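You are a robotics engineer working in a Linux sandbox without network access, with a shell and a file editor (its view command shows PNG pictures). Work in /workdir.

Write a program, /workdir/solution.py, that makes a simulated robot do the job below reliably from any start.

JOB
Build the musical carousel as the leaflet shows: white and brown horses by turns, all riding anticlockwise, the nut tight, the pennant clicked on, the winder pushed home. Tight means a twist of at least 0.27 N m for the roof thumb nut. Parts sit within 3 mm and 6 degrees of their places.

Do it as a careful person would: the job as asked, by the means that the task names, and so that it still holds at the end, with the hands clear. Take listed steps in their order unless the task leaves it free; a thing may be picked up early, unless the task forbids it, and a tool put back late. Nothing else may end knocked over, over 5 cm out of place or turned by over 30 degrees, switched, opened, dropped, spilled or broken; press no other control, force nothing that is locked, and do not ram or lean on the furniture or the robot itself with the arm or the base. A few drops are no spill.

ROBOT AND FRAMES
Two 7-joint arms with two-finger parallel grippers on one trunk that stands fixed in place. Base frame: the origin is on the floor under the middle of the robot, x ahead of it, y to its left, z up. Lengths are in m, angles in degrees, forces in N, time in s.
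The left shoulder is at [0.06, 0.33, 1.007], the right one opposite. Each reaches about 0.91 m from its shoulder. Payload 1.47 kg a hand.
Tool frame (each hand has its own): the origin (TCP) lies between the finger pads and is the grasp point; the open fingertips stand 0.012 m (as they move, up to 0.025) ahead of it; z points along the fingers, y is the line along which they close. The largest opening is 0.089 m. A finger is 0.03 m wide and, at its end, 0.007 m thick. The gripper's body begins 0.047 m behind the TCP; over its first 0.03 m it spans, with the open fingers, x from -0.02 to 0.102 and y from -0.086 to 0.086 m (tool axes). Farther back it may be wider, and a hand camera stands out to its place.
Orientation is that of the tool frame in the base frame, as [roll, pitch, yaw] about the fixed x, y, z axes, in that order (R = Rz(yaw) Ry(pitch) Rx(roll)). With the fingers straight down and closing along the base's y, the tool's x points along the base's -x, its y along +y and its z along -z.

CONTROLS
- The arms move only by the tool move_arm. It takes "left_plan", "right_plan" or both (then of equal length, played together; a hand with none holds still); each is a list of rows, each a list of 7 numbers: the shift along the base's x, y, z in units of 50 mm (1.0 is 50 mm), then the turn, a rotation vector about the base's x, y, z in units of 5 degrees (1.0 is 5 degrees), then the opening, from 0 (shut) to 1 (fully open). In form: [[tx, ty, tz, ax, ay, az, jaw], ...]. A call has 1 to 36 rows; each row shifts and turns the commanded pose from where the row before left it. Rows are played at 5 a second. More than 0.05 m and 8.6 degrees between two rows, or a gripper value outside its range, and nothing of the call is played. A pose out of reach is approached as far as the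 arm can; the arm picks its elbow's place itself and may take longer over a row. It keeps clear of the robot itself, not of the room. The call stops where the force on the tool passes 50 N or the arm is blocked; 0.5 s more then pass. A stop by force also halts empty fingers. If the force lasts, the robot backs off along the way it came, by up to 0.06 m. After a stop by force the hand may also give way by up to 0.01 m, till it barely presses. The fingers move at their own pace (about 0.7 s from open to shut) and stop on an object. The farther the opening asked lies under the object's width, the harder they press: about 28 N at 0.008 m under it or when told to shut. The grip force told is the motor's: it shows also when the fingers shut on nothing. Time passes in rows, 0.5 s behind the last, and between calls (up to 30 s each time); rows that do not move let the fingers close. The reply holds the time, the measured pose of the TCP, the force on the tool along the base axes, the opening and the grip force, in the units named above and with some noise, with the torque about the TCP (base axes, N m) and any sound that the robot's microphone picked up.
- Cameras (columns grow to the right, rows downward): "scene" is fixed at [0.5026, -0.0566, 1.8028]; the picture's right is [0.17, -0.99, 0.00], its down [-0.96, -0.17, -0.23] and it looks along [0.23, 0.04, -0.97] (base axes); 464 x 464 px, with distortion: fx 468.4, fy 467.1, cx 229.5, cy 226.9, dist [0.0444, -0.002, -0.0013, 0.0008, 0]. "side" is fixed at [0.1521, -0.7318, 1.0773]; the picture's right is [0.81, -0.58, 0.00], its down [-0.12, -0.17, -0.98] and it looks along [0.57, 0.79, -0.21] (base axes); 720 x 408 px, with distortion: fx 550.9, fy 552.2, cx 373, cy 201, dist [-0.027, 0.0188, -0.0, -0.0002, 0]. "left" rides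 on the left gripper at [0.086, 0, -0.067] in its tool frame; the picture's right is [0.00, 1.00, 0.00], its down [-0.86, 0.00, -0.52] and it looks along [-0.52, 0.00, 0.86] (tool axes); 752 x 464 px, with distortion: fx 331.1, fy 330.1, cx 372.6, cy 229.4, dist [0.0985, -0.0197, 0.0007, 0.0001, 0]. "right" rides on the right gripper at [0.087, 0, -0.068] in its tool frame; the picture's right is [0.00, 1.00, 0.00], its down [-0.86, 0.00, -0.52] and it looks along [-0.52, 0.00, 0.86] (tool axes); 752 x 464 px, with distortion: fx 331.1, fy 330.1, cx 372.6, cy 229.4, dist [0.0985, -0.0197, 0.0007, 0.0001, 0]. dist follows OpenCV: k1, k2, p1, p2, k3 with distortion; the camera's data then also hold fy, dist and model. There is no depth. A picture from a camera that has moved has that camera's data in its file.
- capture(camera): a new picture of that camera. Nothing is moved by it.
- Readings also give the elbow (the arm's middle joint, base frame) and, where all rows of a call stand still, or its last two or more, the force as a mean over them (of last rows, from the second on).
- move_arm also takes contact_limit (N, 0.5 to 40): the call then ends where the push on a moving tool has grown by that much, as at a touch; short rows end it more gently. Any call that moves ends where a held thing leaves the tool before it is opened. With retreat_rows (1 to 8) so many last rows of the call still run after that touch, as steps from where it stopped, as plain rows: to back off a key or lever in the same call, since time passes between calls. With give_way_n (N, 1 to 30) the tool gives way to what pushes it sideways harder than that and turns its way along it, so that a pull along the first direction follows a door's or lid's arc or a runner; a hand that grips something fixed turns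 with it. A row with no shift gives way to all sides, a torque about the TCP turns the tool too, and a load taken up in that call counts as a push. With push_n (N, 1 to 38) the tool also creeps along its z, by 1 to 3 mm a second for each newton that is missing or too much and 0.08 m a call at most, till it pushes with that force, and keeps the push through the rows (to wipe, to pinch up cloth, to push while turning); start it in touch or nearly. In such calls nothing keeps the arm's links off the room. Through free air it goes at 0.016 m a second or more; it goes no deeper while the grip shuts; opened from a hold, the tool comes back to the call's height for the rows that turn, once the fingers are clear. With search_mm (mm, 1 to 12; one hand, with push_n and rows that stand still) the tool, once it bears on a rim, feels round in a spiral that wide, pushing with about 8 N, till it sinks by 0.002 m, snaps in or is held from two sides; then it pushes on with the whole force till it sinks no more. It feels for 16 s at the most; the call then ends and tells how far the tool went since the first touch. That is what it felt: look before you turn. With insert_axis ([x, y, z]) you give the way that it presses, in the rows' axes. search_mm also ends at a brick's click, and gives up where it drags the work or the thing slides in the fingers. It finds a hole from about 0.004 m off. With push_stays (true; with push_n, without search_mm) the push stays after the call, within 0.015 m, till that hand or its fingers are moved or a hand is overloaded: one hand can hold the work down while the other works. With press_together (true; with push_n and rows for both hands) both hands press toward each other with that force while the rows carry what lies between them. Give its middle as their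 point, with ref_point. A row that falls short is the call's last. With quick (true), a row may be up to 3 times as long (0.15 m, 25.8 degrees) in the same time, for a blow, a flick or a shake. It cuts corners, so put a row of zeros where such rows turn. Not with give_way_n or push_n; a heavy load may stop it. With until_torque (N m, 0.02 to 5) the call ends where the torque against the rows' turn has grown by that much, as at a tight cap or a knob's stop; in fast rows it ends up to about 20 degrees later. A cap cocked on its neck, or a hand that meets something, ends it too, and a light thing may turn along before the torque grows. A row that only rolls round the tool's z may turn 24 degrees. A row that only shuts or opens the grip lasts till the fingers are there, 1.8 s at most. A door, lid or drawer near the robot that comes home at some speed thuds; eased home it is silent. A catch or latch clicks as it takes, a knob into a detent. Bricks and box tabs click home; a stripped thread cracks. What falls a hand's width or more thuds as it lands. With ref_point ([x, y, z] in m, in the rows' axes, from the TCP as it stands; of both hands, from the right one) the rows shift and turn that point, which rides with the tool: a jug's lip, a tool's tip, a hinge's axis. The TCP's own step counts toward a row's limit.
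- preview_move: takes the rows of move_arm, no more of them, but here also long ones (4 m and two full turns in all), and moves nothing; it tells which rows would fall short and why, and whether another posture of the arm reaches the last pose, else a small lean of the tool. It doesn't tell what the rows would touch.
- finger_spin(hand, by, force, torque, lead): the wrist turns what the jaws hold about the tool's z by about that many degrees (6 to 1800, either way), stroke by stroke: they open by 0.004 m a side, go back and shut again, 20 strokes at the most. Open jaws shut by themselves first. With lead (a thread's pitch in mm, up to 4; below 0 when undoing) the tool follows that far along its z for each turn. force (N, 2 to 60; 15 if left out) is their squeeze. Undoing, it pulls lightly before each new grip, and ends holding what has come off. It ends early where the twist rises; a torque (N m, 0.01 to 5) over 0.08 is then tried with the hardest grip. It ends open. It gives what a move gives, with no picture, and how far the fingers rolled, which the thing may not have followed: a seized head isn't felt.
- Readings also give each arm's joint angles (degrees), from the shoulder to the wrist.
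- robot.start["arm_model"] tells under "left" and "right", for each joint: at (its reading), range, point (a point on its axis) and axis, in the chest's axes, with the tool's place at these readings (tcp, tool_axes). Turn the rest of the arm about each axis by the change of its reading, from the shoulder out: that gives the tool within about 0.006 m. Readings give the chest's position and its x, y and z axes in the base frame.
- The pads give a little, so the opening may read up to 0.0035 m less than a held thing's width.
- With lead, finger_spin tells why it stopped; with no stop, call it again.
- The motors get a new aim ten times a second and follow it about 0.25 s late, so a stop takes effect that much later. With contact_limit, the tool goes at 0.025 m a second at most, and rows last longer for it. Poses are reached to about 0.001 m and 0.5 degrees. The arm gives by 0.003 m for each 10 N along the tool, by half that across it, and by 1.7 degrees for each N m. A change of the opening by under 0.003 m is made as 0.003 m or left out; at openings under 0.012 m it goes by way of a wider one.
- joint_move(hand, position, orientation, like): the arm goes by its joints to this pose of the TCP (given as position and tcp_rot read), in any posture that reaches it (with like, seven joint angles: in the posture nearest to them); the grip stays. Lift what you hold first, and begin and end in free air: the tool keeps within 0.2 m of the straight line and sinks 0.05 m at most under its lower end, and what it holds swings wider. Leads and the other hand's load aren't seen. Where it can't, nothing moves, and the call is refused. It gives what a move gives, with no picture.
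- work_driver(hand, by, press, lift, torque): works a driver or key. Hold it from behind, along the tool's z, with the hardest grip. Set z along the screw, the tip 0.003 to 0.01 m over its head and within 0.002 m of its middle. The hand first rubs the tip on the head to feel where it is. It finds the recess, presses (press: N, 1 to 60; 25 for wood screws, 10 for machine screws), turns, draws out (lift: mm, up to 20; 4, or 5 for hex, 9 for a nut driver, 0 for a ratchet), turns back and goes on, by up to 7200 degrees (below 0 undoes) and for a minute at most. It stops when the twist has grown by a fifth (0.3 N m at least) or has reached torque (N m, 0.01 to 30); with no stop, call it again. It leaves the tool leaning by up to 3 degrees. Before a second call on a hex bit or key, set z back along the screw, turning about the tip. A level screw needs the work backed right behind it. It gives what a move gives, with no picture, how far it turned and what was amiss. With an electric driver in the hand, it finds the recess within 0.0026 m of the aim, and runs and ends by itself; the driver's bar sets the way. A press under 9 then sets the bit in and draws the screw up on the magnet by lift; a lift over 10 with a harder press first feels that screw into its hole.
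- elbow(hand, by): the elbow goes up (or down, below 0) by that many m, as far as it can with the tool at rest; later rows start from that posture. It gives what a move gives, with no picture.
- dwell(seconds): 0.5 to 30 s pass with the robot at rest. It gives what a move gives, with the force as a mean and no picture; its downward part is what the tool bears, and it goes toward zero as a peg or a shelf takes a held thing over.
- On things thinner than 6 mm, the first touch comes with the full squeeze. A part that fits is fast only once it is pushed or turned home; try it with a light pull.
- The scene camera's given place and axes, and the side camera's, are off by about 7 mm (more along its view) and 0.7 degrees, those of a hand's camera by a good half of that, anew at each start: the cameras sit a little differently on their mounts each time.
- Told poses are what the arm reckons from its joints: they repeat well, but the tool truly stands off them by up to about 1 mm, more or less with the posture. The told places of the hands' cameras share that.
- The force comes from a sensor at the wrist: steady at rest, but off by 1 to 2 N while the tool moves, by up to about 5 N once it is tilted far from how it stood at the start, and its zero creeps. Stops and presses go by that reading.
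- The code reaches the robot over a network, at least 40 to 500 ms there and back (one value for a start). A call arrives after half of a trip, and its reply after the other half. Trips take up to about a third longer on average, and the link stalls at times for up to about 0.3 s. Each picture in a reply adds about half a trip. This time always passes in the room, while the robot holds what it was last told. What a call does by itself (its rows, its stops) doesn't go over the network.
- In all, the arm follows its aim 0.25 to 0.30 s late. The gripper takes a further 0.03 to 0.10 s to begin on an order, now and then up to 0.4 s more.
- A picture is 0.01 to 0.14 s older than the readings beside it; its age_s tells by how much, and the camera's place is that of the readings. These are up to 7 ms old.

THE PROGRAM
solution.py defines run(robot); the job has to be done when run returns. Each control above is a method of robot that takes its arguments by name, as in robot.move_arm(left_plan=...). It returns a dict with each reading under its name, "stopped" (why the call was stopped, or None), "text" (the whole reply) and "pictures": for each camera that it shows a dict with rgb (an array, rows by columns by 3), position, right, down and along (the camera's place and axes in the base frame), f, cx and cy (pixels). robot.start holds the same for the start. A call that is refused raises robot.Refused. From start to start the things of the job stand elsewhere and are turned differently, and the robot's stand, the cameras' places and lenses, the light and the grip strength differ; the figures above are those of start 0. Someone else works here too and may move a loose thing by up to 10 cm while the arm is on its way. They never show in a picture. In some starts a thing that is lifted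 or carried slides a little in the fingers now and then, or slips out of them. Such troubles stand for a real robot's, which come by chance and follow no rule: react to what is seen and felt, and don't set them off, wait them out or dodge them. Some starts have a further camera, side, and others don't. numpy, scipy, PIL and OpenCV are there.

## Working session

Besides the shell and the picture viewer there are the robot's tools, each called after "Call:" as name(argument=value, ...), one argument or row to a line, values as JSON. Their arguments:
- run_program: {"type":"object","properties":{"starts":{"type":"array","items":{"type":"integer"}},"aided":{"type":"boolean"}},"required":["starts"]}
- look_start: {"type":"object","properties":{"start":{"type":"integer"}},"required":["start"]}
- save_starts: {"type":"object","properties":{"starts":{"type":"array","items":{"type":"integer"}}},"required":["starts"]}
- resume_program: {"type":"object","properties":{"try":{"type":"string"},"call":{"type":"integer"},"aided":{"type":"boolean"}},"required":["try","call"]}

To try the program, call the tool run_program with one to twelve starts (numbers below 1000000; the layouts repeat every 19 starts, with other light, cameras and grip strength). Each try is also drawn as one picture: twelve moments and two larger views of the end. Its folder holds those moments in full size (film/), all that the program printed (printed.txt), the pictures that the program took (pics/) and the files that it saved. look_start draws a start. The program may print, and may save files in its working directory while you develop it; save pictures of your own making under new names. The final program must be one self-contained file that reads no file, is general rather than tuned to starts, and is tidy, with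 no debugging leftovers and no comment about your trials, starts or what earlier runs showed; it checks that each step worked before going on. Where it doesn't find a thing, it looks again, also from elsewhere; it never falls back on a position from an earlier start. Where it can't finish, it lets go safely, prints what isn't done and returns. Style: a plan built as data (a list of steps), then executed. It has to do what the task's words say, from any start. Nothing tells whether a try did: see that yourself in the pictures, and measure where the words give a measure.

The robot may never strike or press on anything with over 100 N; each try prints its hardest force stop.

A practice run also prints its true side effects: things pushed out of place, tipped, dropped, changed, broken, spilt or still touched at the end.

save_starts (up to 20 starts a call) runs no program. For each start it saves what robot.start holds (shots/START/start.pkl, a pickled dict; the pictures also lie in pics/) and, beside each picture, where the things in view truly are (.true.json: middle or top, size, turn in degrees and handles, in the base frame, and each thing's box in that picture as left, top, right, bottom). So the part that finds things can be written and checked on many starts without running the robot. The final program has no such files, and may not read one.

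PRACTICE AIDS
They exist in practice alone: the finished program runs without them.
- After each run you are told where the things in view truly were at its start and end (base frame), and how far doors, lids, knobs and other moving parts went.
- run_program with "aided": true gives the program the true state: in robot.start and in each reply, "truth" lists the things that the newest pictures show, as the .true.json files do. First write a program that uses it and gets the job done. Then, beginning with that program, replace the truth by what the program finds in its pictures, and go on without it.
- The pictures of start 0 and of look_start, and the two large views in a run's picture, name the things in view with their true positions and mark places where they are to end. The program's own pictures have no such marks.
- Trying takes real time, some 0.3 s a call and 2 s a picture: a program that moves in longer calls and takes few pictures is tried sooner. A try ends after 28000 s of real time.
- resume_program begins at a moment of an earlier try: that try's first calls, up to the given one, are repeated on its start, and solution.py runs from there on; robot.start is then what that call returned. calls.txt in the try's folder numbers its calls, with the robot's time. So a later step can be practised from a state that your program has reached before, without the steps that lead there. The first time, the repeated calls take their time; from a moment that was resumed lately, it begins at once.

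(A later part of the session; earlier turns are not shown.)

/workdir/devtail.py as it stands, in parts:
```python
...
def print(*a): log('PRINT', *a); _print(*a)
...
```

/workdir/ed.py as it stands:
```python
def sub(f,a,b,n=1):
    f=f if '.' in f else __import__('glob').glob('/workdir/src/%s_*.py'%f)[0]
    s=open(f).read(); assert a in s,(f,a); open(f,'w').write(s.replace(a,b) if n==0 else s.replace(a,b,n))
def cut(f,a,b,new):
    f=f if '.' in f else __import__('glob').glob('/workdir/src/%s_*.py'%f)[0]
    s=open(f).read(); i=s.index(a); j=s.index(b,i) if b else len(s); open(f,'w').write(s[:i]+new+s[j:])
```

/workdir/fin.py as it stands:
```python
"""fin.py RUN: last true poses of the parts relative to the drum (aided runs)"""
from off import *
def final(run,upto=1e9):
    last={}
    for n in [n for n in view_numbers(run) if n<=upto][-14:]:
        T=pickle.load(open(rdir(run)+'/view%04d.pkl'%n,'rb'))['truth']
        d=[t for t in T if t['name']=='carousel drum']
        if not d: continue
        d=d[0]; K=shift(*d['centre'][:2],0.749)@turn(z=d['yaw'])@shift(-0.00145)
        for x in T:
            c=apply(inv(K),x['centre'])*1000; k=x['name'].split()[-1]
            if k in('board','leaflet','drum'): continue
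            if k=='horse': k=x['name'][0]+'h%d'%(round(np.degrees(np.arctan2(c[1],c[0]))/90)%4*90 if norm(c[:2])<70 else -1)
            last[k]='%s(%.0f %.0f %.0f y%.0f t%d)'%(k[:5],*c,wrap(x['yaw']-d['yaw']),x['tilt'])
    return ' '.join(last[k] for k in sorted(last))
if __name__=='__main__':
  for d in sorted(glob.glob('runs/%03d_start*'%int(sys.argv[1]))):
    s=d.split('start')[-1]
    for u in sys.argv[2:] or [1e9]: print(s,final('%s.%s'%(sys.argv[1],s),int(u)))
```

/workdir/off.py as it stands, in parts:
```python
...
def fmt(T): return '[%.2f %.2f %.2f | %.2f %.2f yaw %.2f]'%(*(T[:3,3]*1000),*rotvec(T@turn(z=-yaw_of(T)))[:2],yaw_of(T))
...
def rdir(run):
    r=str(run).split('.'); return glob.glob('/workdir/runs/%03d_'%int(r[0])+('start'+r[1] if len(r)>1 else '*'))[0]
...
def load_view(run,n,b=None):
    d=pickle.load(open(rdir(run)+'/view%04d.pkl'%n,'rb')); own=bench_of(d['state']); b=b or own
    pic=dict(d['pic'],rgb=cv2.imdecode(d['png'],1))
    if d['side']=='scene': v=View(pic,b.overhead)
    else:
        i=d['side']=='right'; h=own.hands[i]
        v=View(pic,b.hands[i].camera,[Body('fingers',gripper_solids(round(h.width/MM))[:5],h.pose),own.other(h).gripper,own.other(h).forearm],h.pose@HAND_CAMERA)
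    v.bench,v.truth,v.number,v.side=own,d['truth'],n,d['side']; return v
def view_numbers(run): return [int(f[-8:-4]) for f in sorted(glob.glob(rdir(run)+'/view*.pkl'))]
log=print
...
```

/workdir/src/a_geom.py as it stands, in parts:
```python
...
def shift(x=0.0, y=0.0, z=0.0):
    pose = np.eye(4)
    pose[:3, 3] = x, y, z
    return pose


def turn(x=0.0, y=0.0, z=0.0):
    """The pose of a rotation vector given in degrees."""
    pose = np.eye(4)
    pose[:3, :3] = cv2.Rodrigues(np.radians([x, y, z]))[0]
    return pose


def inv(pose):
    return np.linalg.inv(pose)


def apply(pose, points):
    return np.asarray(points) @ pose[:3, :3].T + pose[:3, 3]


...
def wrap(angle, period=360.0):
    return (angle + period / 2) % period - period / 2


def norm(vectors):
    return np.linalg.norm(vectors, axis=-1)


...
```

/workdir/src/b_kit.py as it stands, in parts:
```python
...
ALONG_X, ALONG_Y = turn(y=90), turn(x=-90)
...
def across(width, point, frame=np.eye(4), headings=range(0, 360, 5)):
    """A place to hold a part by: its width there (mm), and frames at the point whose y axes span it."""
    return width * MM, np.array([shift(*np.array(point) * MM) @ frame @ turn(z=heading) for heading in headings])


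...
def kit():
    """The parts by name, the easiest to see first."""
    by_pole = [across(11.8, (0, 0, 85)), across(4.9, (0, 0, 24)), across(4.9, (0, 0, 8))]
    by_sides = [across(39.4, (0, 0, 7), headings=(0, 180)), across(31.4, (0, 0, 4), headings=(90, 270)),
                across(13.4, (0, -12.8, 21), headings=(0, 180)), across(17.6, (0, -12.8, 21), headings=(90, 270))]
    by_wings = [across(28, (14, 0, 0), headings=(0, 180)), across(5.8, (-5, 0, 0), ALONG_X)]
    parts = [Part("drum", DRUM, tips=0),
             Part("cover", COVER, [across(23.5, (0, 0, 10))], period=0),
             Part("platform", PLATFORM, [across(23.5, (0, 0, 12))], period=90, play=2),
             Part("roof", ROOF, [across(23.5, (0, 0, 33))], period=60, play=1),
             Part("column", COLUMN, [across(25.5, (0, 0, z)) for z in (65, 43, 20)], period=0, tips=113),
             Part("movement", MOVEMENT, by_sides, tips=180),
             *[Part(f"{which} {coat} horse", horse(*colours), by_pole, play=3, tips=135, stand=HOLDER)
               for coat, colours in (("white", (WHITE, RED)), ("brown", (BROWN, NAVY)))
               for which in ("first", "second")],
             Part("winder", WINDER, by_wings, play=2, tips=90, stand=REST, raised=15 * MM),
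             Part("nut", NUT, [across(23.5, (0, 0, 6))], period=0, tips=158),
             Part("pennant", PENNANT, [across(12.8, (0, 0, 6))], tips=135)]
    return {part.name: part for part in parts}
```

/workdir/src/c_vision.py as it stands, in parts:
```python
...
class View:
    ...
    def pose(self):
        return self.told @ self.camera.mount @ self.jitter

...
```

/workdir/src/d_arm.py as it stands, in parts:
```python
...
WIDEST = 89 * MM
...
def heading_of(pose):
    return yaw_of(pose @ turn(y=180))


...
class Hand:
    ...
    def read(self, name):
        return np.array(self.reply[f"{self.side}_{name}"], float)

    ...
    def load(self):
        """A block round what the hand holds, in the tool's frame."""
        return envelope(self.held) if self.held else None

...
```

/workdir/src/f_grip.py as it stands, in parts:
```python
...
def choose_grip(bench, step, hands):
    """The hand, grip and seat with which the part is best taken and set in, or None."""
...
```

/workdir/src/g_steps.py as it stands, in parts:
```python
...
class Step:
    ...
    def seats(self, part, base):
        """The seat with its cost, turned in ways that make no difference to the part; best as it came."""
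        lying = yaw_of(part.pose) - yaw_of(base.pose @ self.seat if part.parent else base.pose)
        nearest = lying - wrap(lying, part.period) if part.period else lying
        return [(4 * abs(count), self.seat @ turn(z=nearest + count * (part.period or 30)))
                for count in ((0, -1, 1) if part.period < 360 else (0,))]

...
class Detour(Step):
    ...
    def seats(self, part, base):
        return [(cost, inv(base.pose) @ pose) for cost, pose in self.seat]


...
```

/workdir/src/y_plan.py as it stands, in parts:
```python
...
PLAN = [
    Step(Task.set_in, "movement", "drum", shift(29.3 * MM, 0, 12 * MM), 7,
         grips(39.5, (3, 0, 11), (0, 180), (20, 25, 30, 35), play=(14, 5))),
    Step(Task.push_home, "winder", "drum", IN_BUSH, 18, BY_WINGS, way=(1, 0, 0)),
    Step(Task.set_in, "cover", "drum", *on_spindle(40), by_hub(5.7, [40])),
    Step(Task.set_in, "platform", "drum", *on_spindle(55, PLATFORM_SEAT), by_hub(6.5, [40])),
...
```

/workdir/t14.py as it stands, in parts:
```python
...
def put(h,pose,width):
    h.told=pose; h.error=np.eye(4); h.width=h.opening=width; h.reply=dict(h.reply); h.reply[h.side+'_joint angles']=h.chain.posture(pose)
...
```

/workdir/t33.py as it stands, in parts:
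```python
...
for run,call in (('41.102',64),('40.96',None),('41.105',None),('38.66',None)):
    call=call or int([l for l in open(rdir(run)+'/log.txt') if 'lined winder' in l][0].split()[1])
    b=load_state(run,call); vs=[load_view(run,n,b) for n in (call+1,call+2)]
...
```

```bash
cd /workdir; cut -d'|' -f2 /tmp/t25.txt | sort | uniq -c | tr '\n' ' '; echo; grep "FAIL\|None\|Error" /tmp/t25.txt | cut -c1-200; for d in runs/042_*; do grep TWISTS $d/log.txt | python -c "
import sys,re,numpy as np
print([round(float(np.convolve([float(x) for x in re.search(r'\[(.*)\]',l)[1].split()],(.5,.5)).max()),2) for l in sys.stdin],end=' ')"; grep "LEFT winder" $d/log.txt | tail -1 | cut -c1-60; done
cat > t34.py <<'E'
from t14 import *
for run in ('41.104','42.115','42.119'):
    L=open(rdir(run)+'/log.txt').read().split('\n'); i=[k for k,l in enumerate(L) if l.startswith('TAKE platform')][-1]
    call=int([l for l in L[:i] if l.startswith(' #')][-1].split()[0][1:])+1
    b=load_view(run,call).bench
    for h in b.hands: put(h,h.rest,WIDEST)
    st=PLAN[3]; p=b.parts['platform']; seats=st.seats(p,b.parts['drum']); print(run,fmt(p.pose))
    for k in range(3):
        s2=copy(st); s2.seats=lambda *a:[(0,seats[k][1])]
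        c=choose_grip(b,s2,b.hands); print('  ',k,c and (c[0].side,round(heading_of(p.pose@c[1].tool))))
E
python t34.py
```

```text
     16 column      16 cover       4 first br       6 first wh      16 movement      16 nut      16 pennant      16 platform      16 roof       5 second b       1 second w      16 winder 
102|winder|(743 95 dir0 t0)|FAIL|1s
106|winder|(782 190 dir0 t0)|FAIL|1s
107|winder|(763 119 dir0 t0)|FAIL|1s
112|winder|(690 83 dir0 t0)|FAIL|0s
102|nut|(612 8 dir-129 t90)|FAIL|6s
107|nut|(736 95 dir-51 t135)|FAIL|11s
112|nut|(611 14 dir-50 t135)|FAIL|9s
112|pennant|(652 -58 dir16 t90)|FAIL|15s
110|first wh|(593 -181 dir86 t90)|FAIL|6s
[0.37] LEFT winder [-0.07 0.07 -0.09 | 0.12 4.74 yaw -0.04] dru 73/
[0.35, 0.33] LEFT winder [-0.62 -0.06 -0.48 | -1.39 4.77 yaw 0.83] dru 70
[0.3, 0.41] LEFT winder [-0.50 -0.26 -0.37 | 0.05 4.51 yaw 1.75] dru 71/
[0.34, 0.34] LEFT winder [-0.33 0.06 -0.29 | 0.26 4.83 yaw 0.16] dru 78/4
[0.28, 0.4] LEFT winder [-0.56 0.06 -0.48 | -0.73 4.52 yaw -0.07] dru 68
[0.34, 0.29] LEFT winder [-0.15 -0.03 -0.14 | -0.82 4.77 yaw 1.47] dru 79
[0.27, 0.39] LEFT winder [-0.47 0.03 -0.36 | -0.60 5.25 yaw -0.17] dru 63
[0.36] LEFT winder [-0.37 -0.21 -0.37 | -0.03 4.28 yaw 1.69] dru 78
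[0.43] LEFT winder [-0.44 0.05 -0.38 | -1.10 4.20 yaw 0.83] dru 62/
[0.37] LEFT winder [-0.20 0.01 -0.12 | 0.13 4.60 yaw -0.49] dru 60/
[0.21, 0.33, 0.29] LEFT winder [-0.85 -0.11 -0.68 | -0.15 4.05 yaw 0.10] dru 68
[0.28, 0.29, 0.34] LEFT winder [-0.90 -0.14 -0.85 | -0.42 3.44 yaw 0.44] dru 61Traceback (most recent call last):
  File "/workdir/t34.py", line 5, in <module>
    b=load_view(run,call).bench
      ~~~~~~~~~^^^^^^^^^^
  File "/workdir/off.py", line 56, in load_view
    d=pickle.load(open(rdir(run)+'/view%04d.pkl'%n,'rb')); own=bench_of(d['state']); b=b or own
                  ~~~~^^^^^^^^^^^^^^^^^^^^^^^^^^^^^^^^^^
FileNotFoundError: [Errno 2] No such file or directory: '/workdir/runs/041_start104/view0147.pkl'
```

```bash
cd /workdir; python - <<'E'
from ed import *
sub('b','''    by_wings = [across(28, (14, 0, 0), headings=(0, 180)), across(5.8, (-5, 0, 0), ALONG_X)]
''','''    by_wings = [*[across(28, (14, 0, z), headings=(0, 180)) for z in (0, 1.3, -1.3)], across(5.8, (-5, 0, 0), ALONG_X)]
''')
sub('t34.py',"""    b=load_view(run,call).bench""","""    b=load_view(run,min(view_numbers(run),key=lambda n:abs(n-call))).bench""")
E
(python t25.py winder 100 116 | cut -c1-150 > /tmp/a.txt & python t34.py; wait; cat /tmp/a.txt)
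```

```text
41.104 [689.67 241.53 748.99 | 0.00 0.00 yaw -2.27]
   0 ('left', 28)
   1 ('left', 88)
   2 ('left', -92)
42.115 [657.60 253.29 748.61 | 0.00 0.00 yaw -90.60]
   0 ('left', 29)
   1 ('left', 89)
   2 ('left', -91)
42.119 [675.43 271.70 748.87 | 0.00 0.00 yaw 0.69]
   0 ('left', 31)
   1 ('left', 91)
   2 ('left', -89)
100|winder|(684 113 dir0 t0)|d2 l w28 c1.7 t0>0 lean0 at(656 170) r17/4|OK r|4s
101|winder|(619 205 dir0 t0)|d2 l w6 c4.8 t0>0 lean0 at(656 170) r13/15|OK r|3s
102|winder|(743 95 dir0 t0)|FAIL|2s
103|winder|(595 79 dir0 t0)|d2 l w28 c1.7 t0>0 lean0 at(656 170) r17/15|OK r|4s
104|winder|(718 169 dir0 t0)|d2 l w28 c1.7 t0>0 lean0 at(656 170) r15/14|OK r|4s
105|winder|(612 44 dir0 t0)|d2 l w6 c5.5 t0>0 lean0 at(656 170) r21/6|OK r|4s
106|winder|(782 190 dir0 t0)|d2 l w28 c3.5 t10>10 lean0 at(656 170) r18/21|OK r|4s
107|winder|(763 119 dir0 t0)|d2 l w28 c3.0 t10>10 lean0 at(656 170) r18/18|OK r|5s
108|winder|(603 198 dir0 t0)|d2 l w28 c2.0 t0>0 lean0 at(656 170) r13/14|OK r|4s
109|winder|(624 111 dir0 t0)|d2 l w28 c1.7 t0>0 lean0 at(656 170) r16/20|OK r|4s
110|winder|(639 130 dir0 t0)|d2 l w28 c1.7 t0>0 lean0 at(656 170) r16/6|OK r|4s
111|winder|(638 135 dir0 t0)|d2 l w28 c1.7 t0>0 lean0 at(656 170) r18/4|OK r|4s
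112|winder|(690 83 dir0 t0)|FAIL|2s
113|winder|(588 65 dir0 t0)|d2 l w6 c4.8 t0>0 lean0 at(656 170) r17/23|OK r|4s
114|winder|(704 193 dir0 t0)|d2 l w28 c1.8 t0>0 lean0 at(656 170) r15/16|OK r|4s
115|winder|(711 122 dir0 t0)|d2 l w28 c1.8 t0>0 lean0 at(656 170) r17/7|OK r|4s
```

```bash
cd /workdir; python - <<'E'
from ed import *
sub('g','return [(4 * abs(count), self.seat','return [(6 * abs(count), self.seat')
cut('t34.py','    for k in range(3):',None,'''    c=choose_grip(b,st,b.hands); print('  ',c[0].side,round(heading_of(p.pose@c[1].tool)),[np.allclose(c[2],s) for _,s in seats])
''')
E
python t34.py; python fin.py 37 2>&1 | cut -c1-260 | head -14
```

```text
41.104 [689.67 241.53 748.99 | 0.00 0.00 yaw -2.27]
   left -92 [False, False, True]
42.115 [657.60 253.29 748.61 | 0.00 0.00 yaw -90.60]
   left -91 [False, False, True]
42.119 [675.43 271.70 748.87 | 0.00 0.00 yaw 0.69]
   left -89 [False, False, True]
51 bh270(2 -46 107 y1 t3) bh90(-2 47 107 y-180 t3) colum(0 -0 116 y-1 t0) cover(0 -0 47 y0 t0) movem(29 0 25 y0 t0) nut(0 -0 212 y9 t0) penna(6 0 236 y0 t0) platf(-1 -0 64 y1 t0) roof(0 -0 179 y0 t0) wh0(44 3 107 y90 t3) wh180(-46 -3 107 y-88 t3) winde(73 0 24
52 bh270(2 -47 107 y-1 t3) bh90(-2 45 107 y178 t3) colum(0 -0 116 y-1 t0) cover(0 -0 47 y0 t0) movem(30 1 25 y0 t0) nut(0 -0 212 y10 t0) penna(7 -1 236 y-2 t0) platf(0 -0 64 y0 t0) roof(0 -0 179 y0 t0) wh0(45 2 107 y90 t3) wh180(-44 -2 107 y-89 t3) winde(74 -0
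53 bh270(3 -45 107 y1 t3) bh90(-3 46 107 y-179 t3) colum(-1 1 116 y0 t0) cover(0 -0 47 y0 t0) movem(29 1 25 y0 t0) nut(-1 -0 212 y12 t0) penna(6 0 236 y-1 t0) platf(-1 -0 64 y1 t0) roof(-1 1 179 y0 t0) wh0(45 3 107 y89 t3) wh180(-46 -2 107 y-88 t3) winde(74 0 
55 bh270(-0 -45 107 y-2 t0) bh90(-3 45 107 y175 t3) colum(-1 -0 116 y4 t0) cover(-1 -0 47 y1 t0) movem(30 -1 25 y0 t0) nut(-1 -0 212 y10 t0) penna(6 -1 236 y-3 t0) platf(-1 -0 64 y1 t0) roof(-1 -0 179 y-1 t0) wh0(44 2 107 y89 t3) wh180(-46 -3 107 y-88 t3) wind
56 bh270(3 -45 107 y-1 t3) bh90(-2 46 107 y-180 t3) colum(0 -0 116 y0 t0) cover(1 -1 47 y0 t0) movem(30 -1 25 y0 t0) nut(0 -0 212 y14 t0) penna(7 -1 236 y-3 t0) platf(1 -1 64 y0 t0) roof(0 -0 179 y0 t0) wh0(45 2 107 y88 t3) wh180(-45 -0 107 y-88 t0) winde(74 -
57 bh270(3 -45 107 y-1 t3) bh90(-2 47 107 y-178 t3) colum(-1 -0 116 y0 t0) cover(0 -0 47 y0 t0) movem(29 0 25 y-1 t0) nut(-1 -0 212 y9 t0) penna(6 0 236 y-2 t0) platf(-1 -0 64 y1 t0) roof(-1 -0 179 y0 t0) wh0(44 2 107 y90 t3) wh180(-43 -2 107 y-88 t3) winde(74
58 bh270(1 -44 107 y0 t3) bh90(-3 47 107 y177 t3) colum(-1 1 116 y0 t0) cover(-1 1 47 y0 t0) movem(29 -0 25 y-1 t0) nut(-1 -0 212 y0 t0) penna(6 0 236 y0 t0) platf(-1 -0 64 y0 t0) roof(-1 1 179 y-1 t0) wh0(44 3 107 y89 t3) wh180(-46 -3 107 y-87 t3) winde(74 -0
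59 bh270(2 -46 107 y-2 t3) bh90(-3 46 107 y-178 t3) colum(-1 -0 116 y-1 t0) cover(0 -0 47 y0 t0) movem(29 -0 25 y1 t0) nut(-1 -0 212 y12 t0) penna(6 0 236 y1 t0) platf(-1 -0 64 y1 t0) roof(-1 -0 179 y0 t0) wh0(44 3 107 y90 t3) wh180(-45 -4 107 y-88 t3) winde(7
60 bh270(3 -44 107 y2 t3) bh90(-3 46 107 y179 t3) colum(1 -1 116 y1 t0) cover(1 -1 47 y2 t0) movem(30 -0 25 y0 t0) nut(-1 -0 212 y8 t0) penna(7 -1 236 y2 t0) platf(1 -1 64 y1 t0) roof(1 -1 179 y1 t0) wh0(45 3 107 y89 t3) wh180(-46 -3 107 y-90 t3) winde(74 0 24
61 bh270(2 -47 107 y-2 t3) bh90(1 45 107 y-179 t0) colum(0 1 116 y0 t0) cover(0 -0 47 y-8 t0) movem(30 1 25 y0 t0) nut(-90 -129 12 y14 t0) penna(47 -130 19 y0 t0) platf(0 -0 64 y0 t0) roof(0 -0 179 y0 t0) wh0(45 3 107 y89 t3) wh180(-45 -3 107 y-89 t3) winde(74
62 bh270(1 -46 107 y-1 t3) bh90(-1 45 107 y-179 t0) colum(0 -0 116 y0 t0) cover(0 -0 47 y1 t0) movem(29 0 25 y0 t0) nut(-1 -0 212 y9 t0) penna(6 0 236 y0 t0) platf(-1 -0 64 y0 t0) roof(0 -0 179 y1 t0) wh0(45 2 107 y90 t3) wh180(-45 -1 107 y-89 t3) winde(74 1 2
63 bh270(1 -45 107 y0 t3) bh90(-1 43 107 y-180 t3) colum(285 -65 43 y0 t0) cover(0 0 47 y0 t0) movem(29 1 25 y0 t0) nut(-90 -130 12 y0 t0) penna(47 -130 19 y0 t0) platf(-1 0 64 y0 t0) roof(275 60 20 y0 t0) wh-1(-84 -16 -743 y142 t90) winde(73 1 24 y0 t4)
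```

```bash
cd /workdir; cat fin.py; grep -h ASKEW runs/042_*/log.txt | awk 'NR%4==0' | cut -c1-60 | head -14
```

```text
"""fin.py RUN: last true poses of the parts relative to the drum (aided runs)"""
from off import *
def final(run,upto=1e9):
    last={}
    for n in [n for n in view_numbers(run) if n<=upto][-14:]:
        T=pickle.load(open(rdir(run)+'/view%04d.pkl'%n,'rb'))['truth']
        d=[t for t in T if t['name']=='carousel drum']
        if not d: continue
        d=d[0]; K=shift(*d['centre'][:2],0.749)@turn(z=d['yaw'])@shift(-0.00145)
        for x in T:
            c=apply(inv(K),x['centre'])*1000; k=x['name'].split()[-1]
            if k in('board','leaflet','drum'): continue
            if k=='horse': k=x['name'][0]+'h%d'%(round(np.degrees(np.arctan2(c[1],c[0]))/90)%4*90 if norm(c[:2])<70 else -1)
            last[k]='%s(%.0f %.0f %.0f y%.0f t%d)'%(k[:5],*c,wrap(x['yaw']-d['yaw']),x['tilt'])
    return ' '.join(last[k] for k in sorted(last))
if __name__=='__main__':
  for d in sorted(glob.glob('runs/%03d_start*'%int(sys.argv[1]))):
    s=d.split('start')[-1]
    for u in sys.argv[2:] or [1e9]: print(s,final('%s.%s'%(sys.argv[1],s),int(u)))
ASKEW [-0.14 0.11 55.19 | -0.45 2.28 yaw 1.54] [-0.36 -0.02 
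ASKEW [-0.04 0.16 55.15 | 0.21 -2.39 yaw -1.07] [0.23 -1.05 
ASKEW [0.17 0.20 55.58 | 0.23 -2.82 yaw -0.66] [0.37 -0.86 0
ASKEW [0.43 0.10 55.34 | -0.11 -2.46 yaw -0.24] [0.19 -0.78 
ASKEW [-0.28 0.24 55.17 | 0.54 -0.30 yaw -0.05] [-1.22 0.14 
ASKEW [-0.14 -0.34 55.08 | 0.24 0.16 yaw -0.20] [0.37 -0.21 
ASKEW [0.38 0.30 55.51 | 0.54 -2.85 yaw 0.26] [0.01 -1.09 0.
ASKEW [0.39 0.20 55.36 | 0.35 -2.54 yaw -1.34] [0.46 -0.89 -
ASKEW [0.03 0.41 55.33 | 0.30 0.07 yaw -0.88] [0.23 -0.56 -0
ASKEW [0.22 0.41 55.17 | 0.79 -0.30 yaw -1.20] [0.44 -0.27 -
ASKEW [0.22 0.76 55.49 | 3.25 0.44 yaw -1.78] [-0.16 -0.61 0
ASKEW [0.26 0.01 55.05 | -0.20 0.69 yaw -90.27] [0.39 -0.00 
ASKEW [-0.24 0.12 55.07 | -0.19 3.09 yaw -88.42] [-0.31 -0.3
ASKEW [-0.26 -0.17 55.18 | 0.11 -0.03 yaw 0.33] [-0.37 0.30 
```

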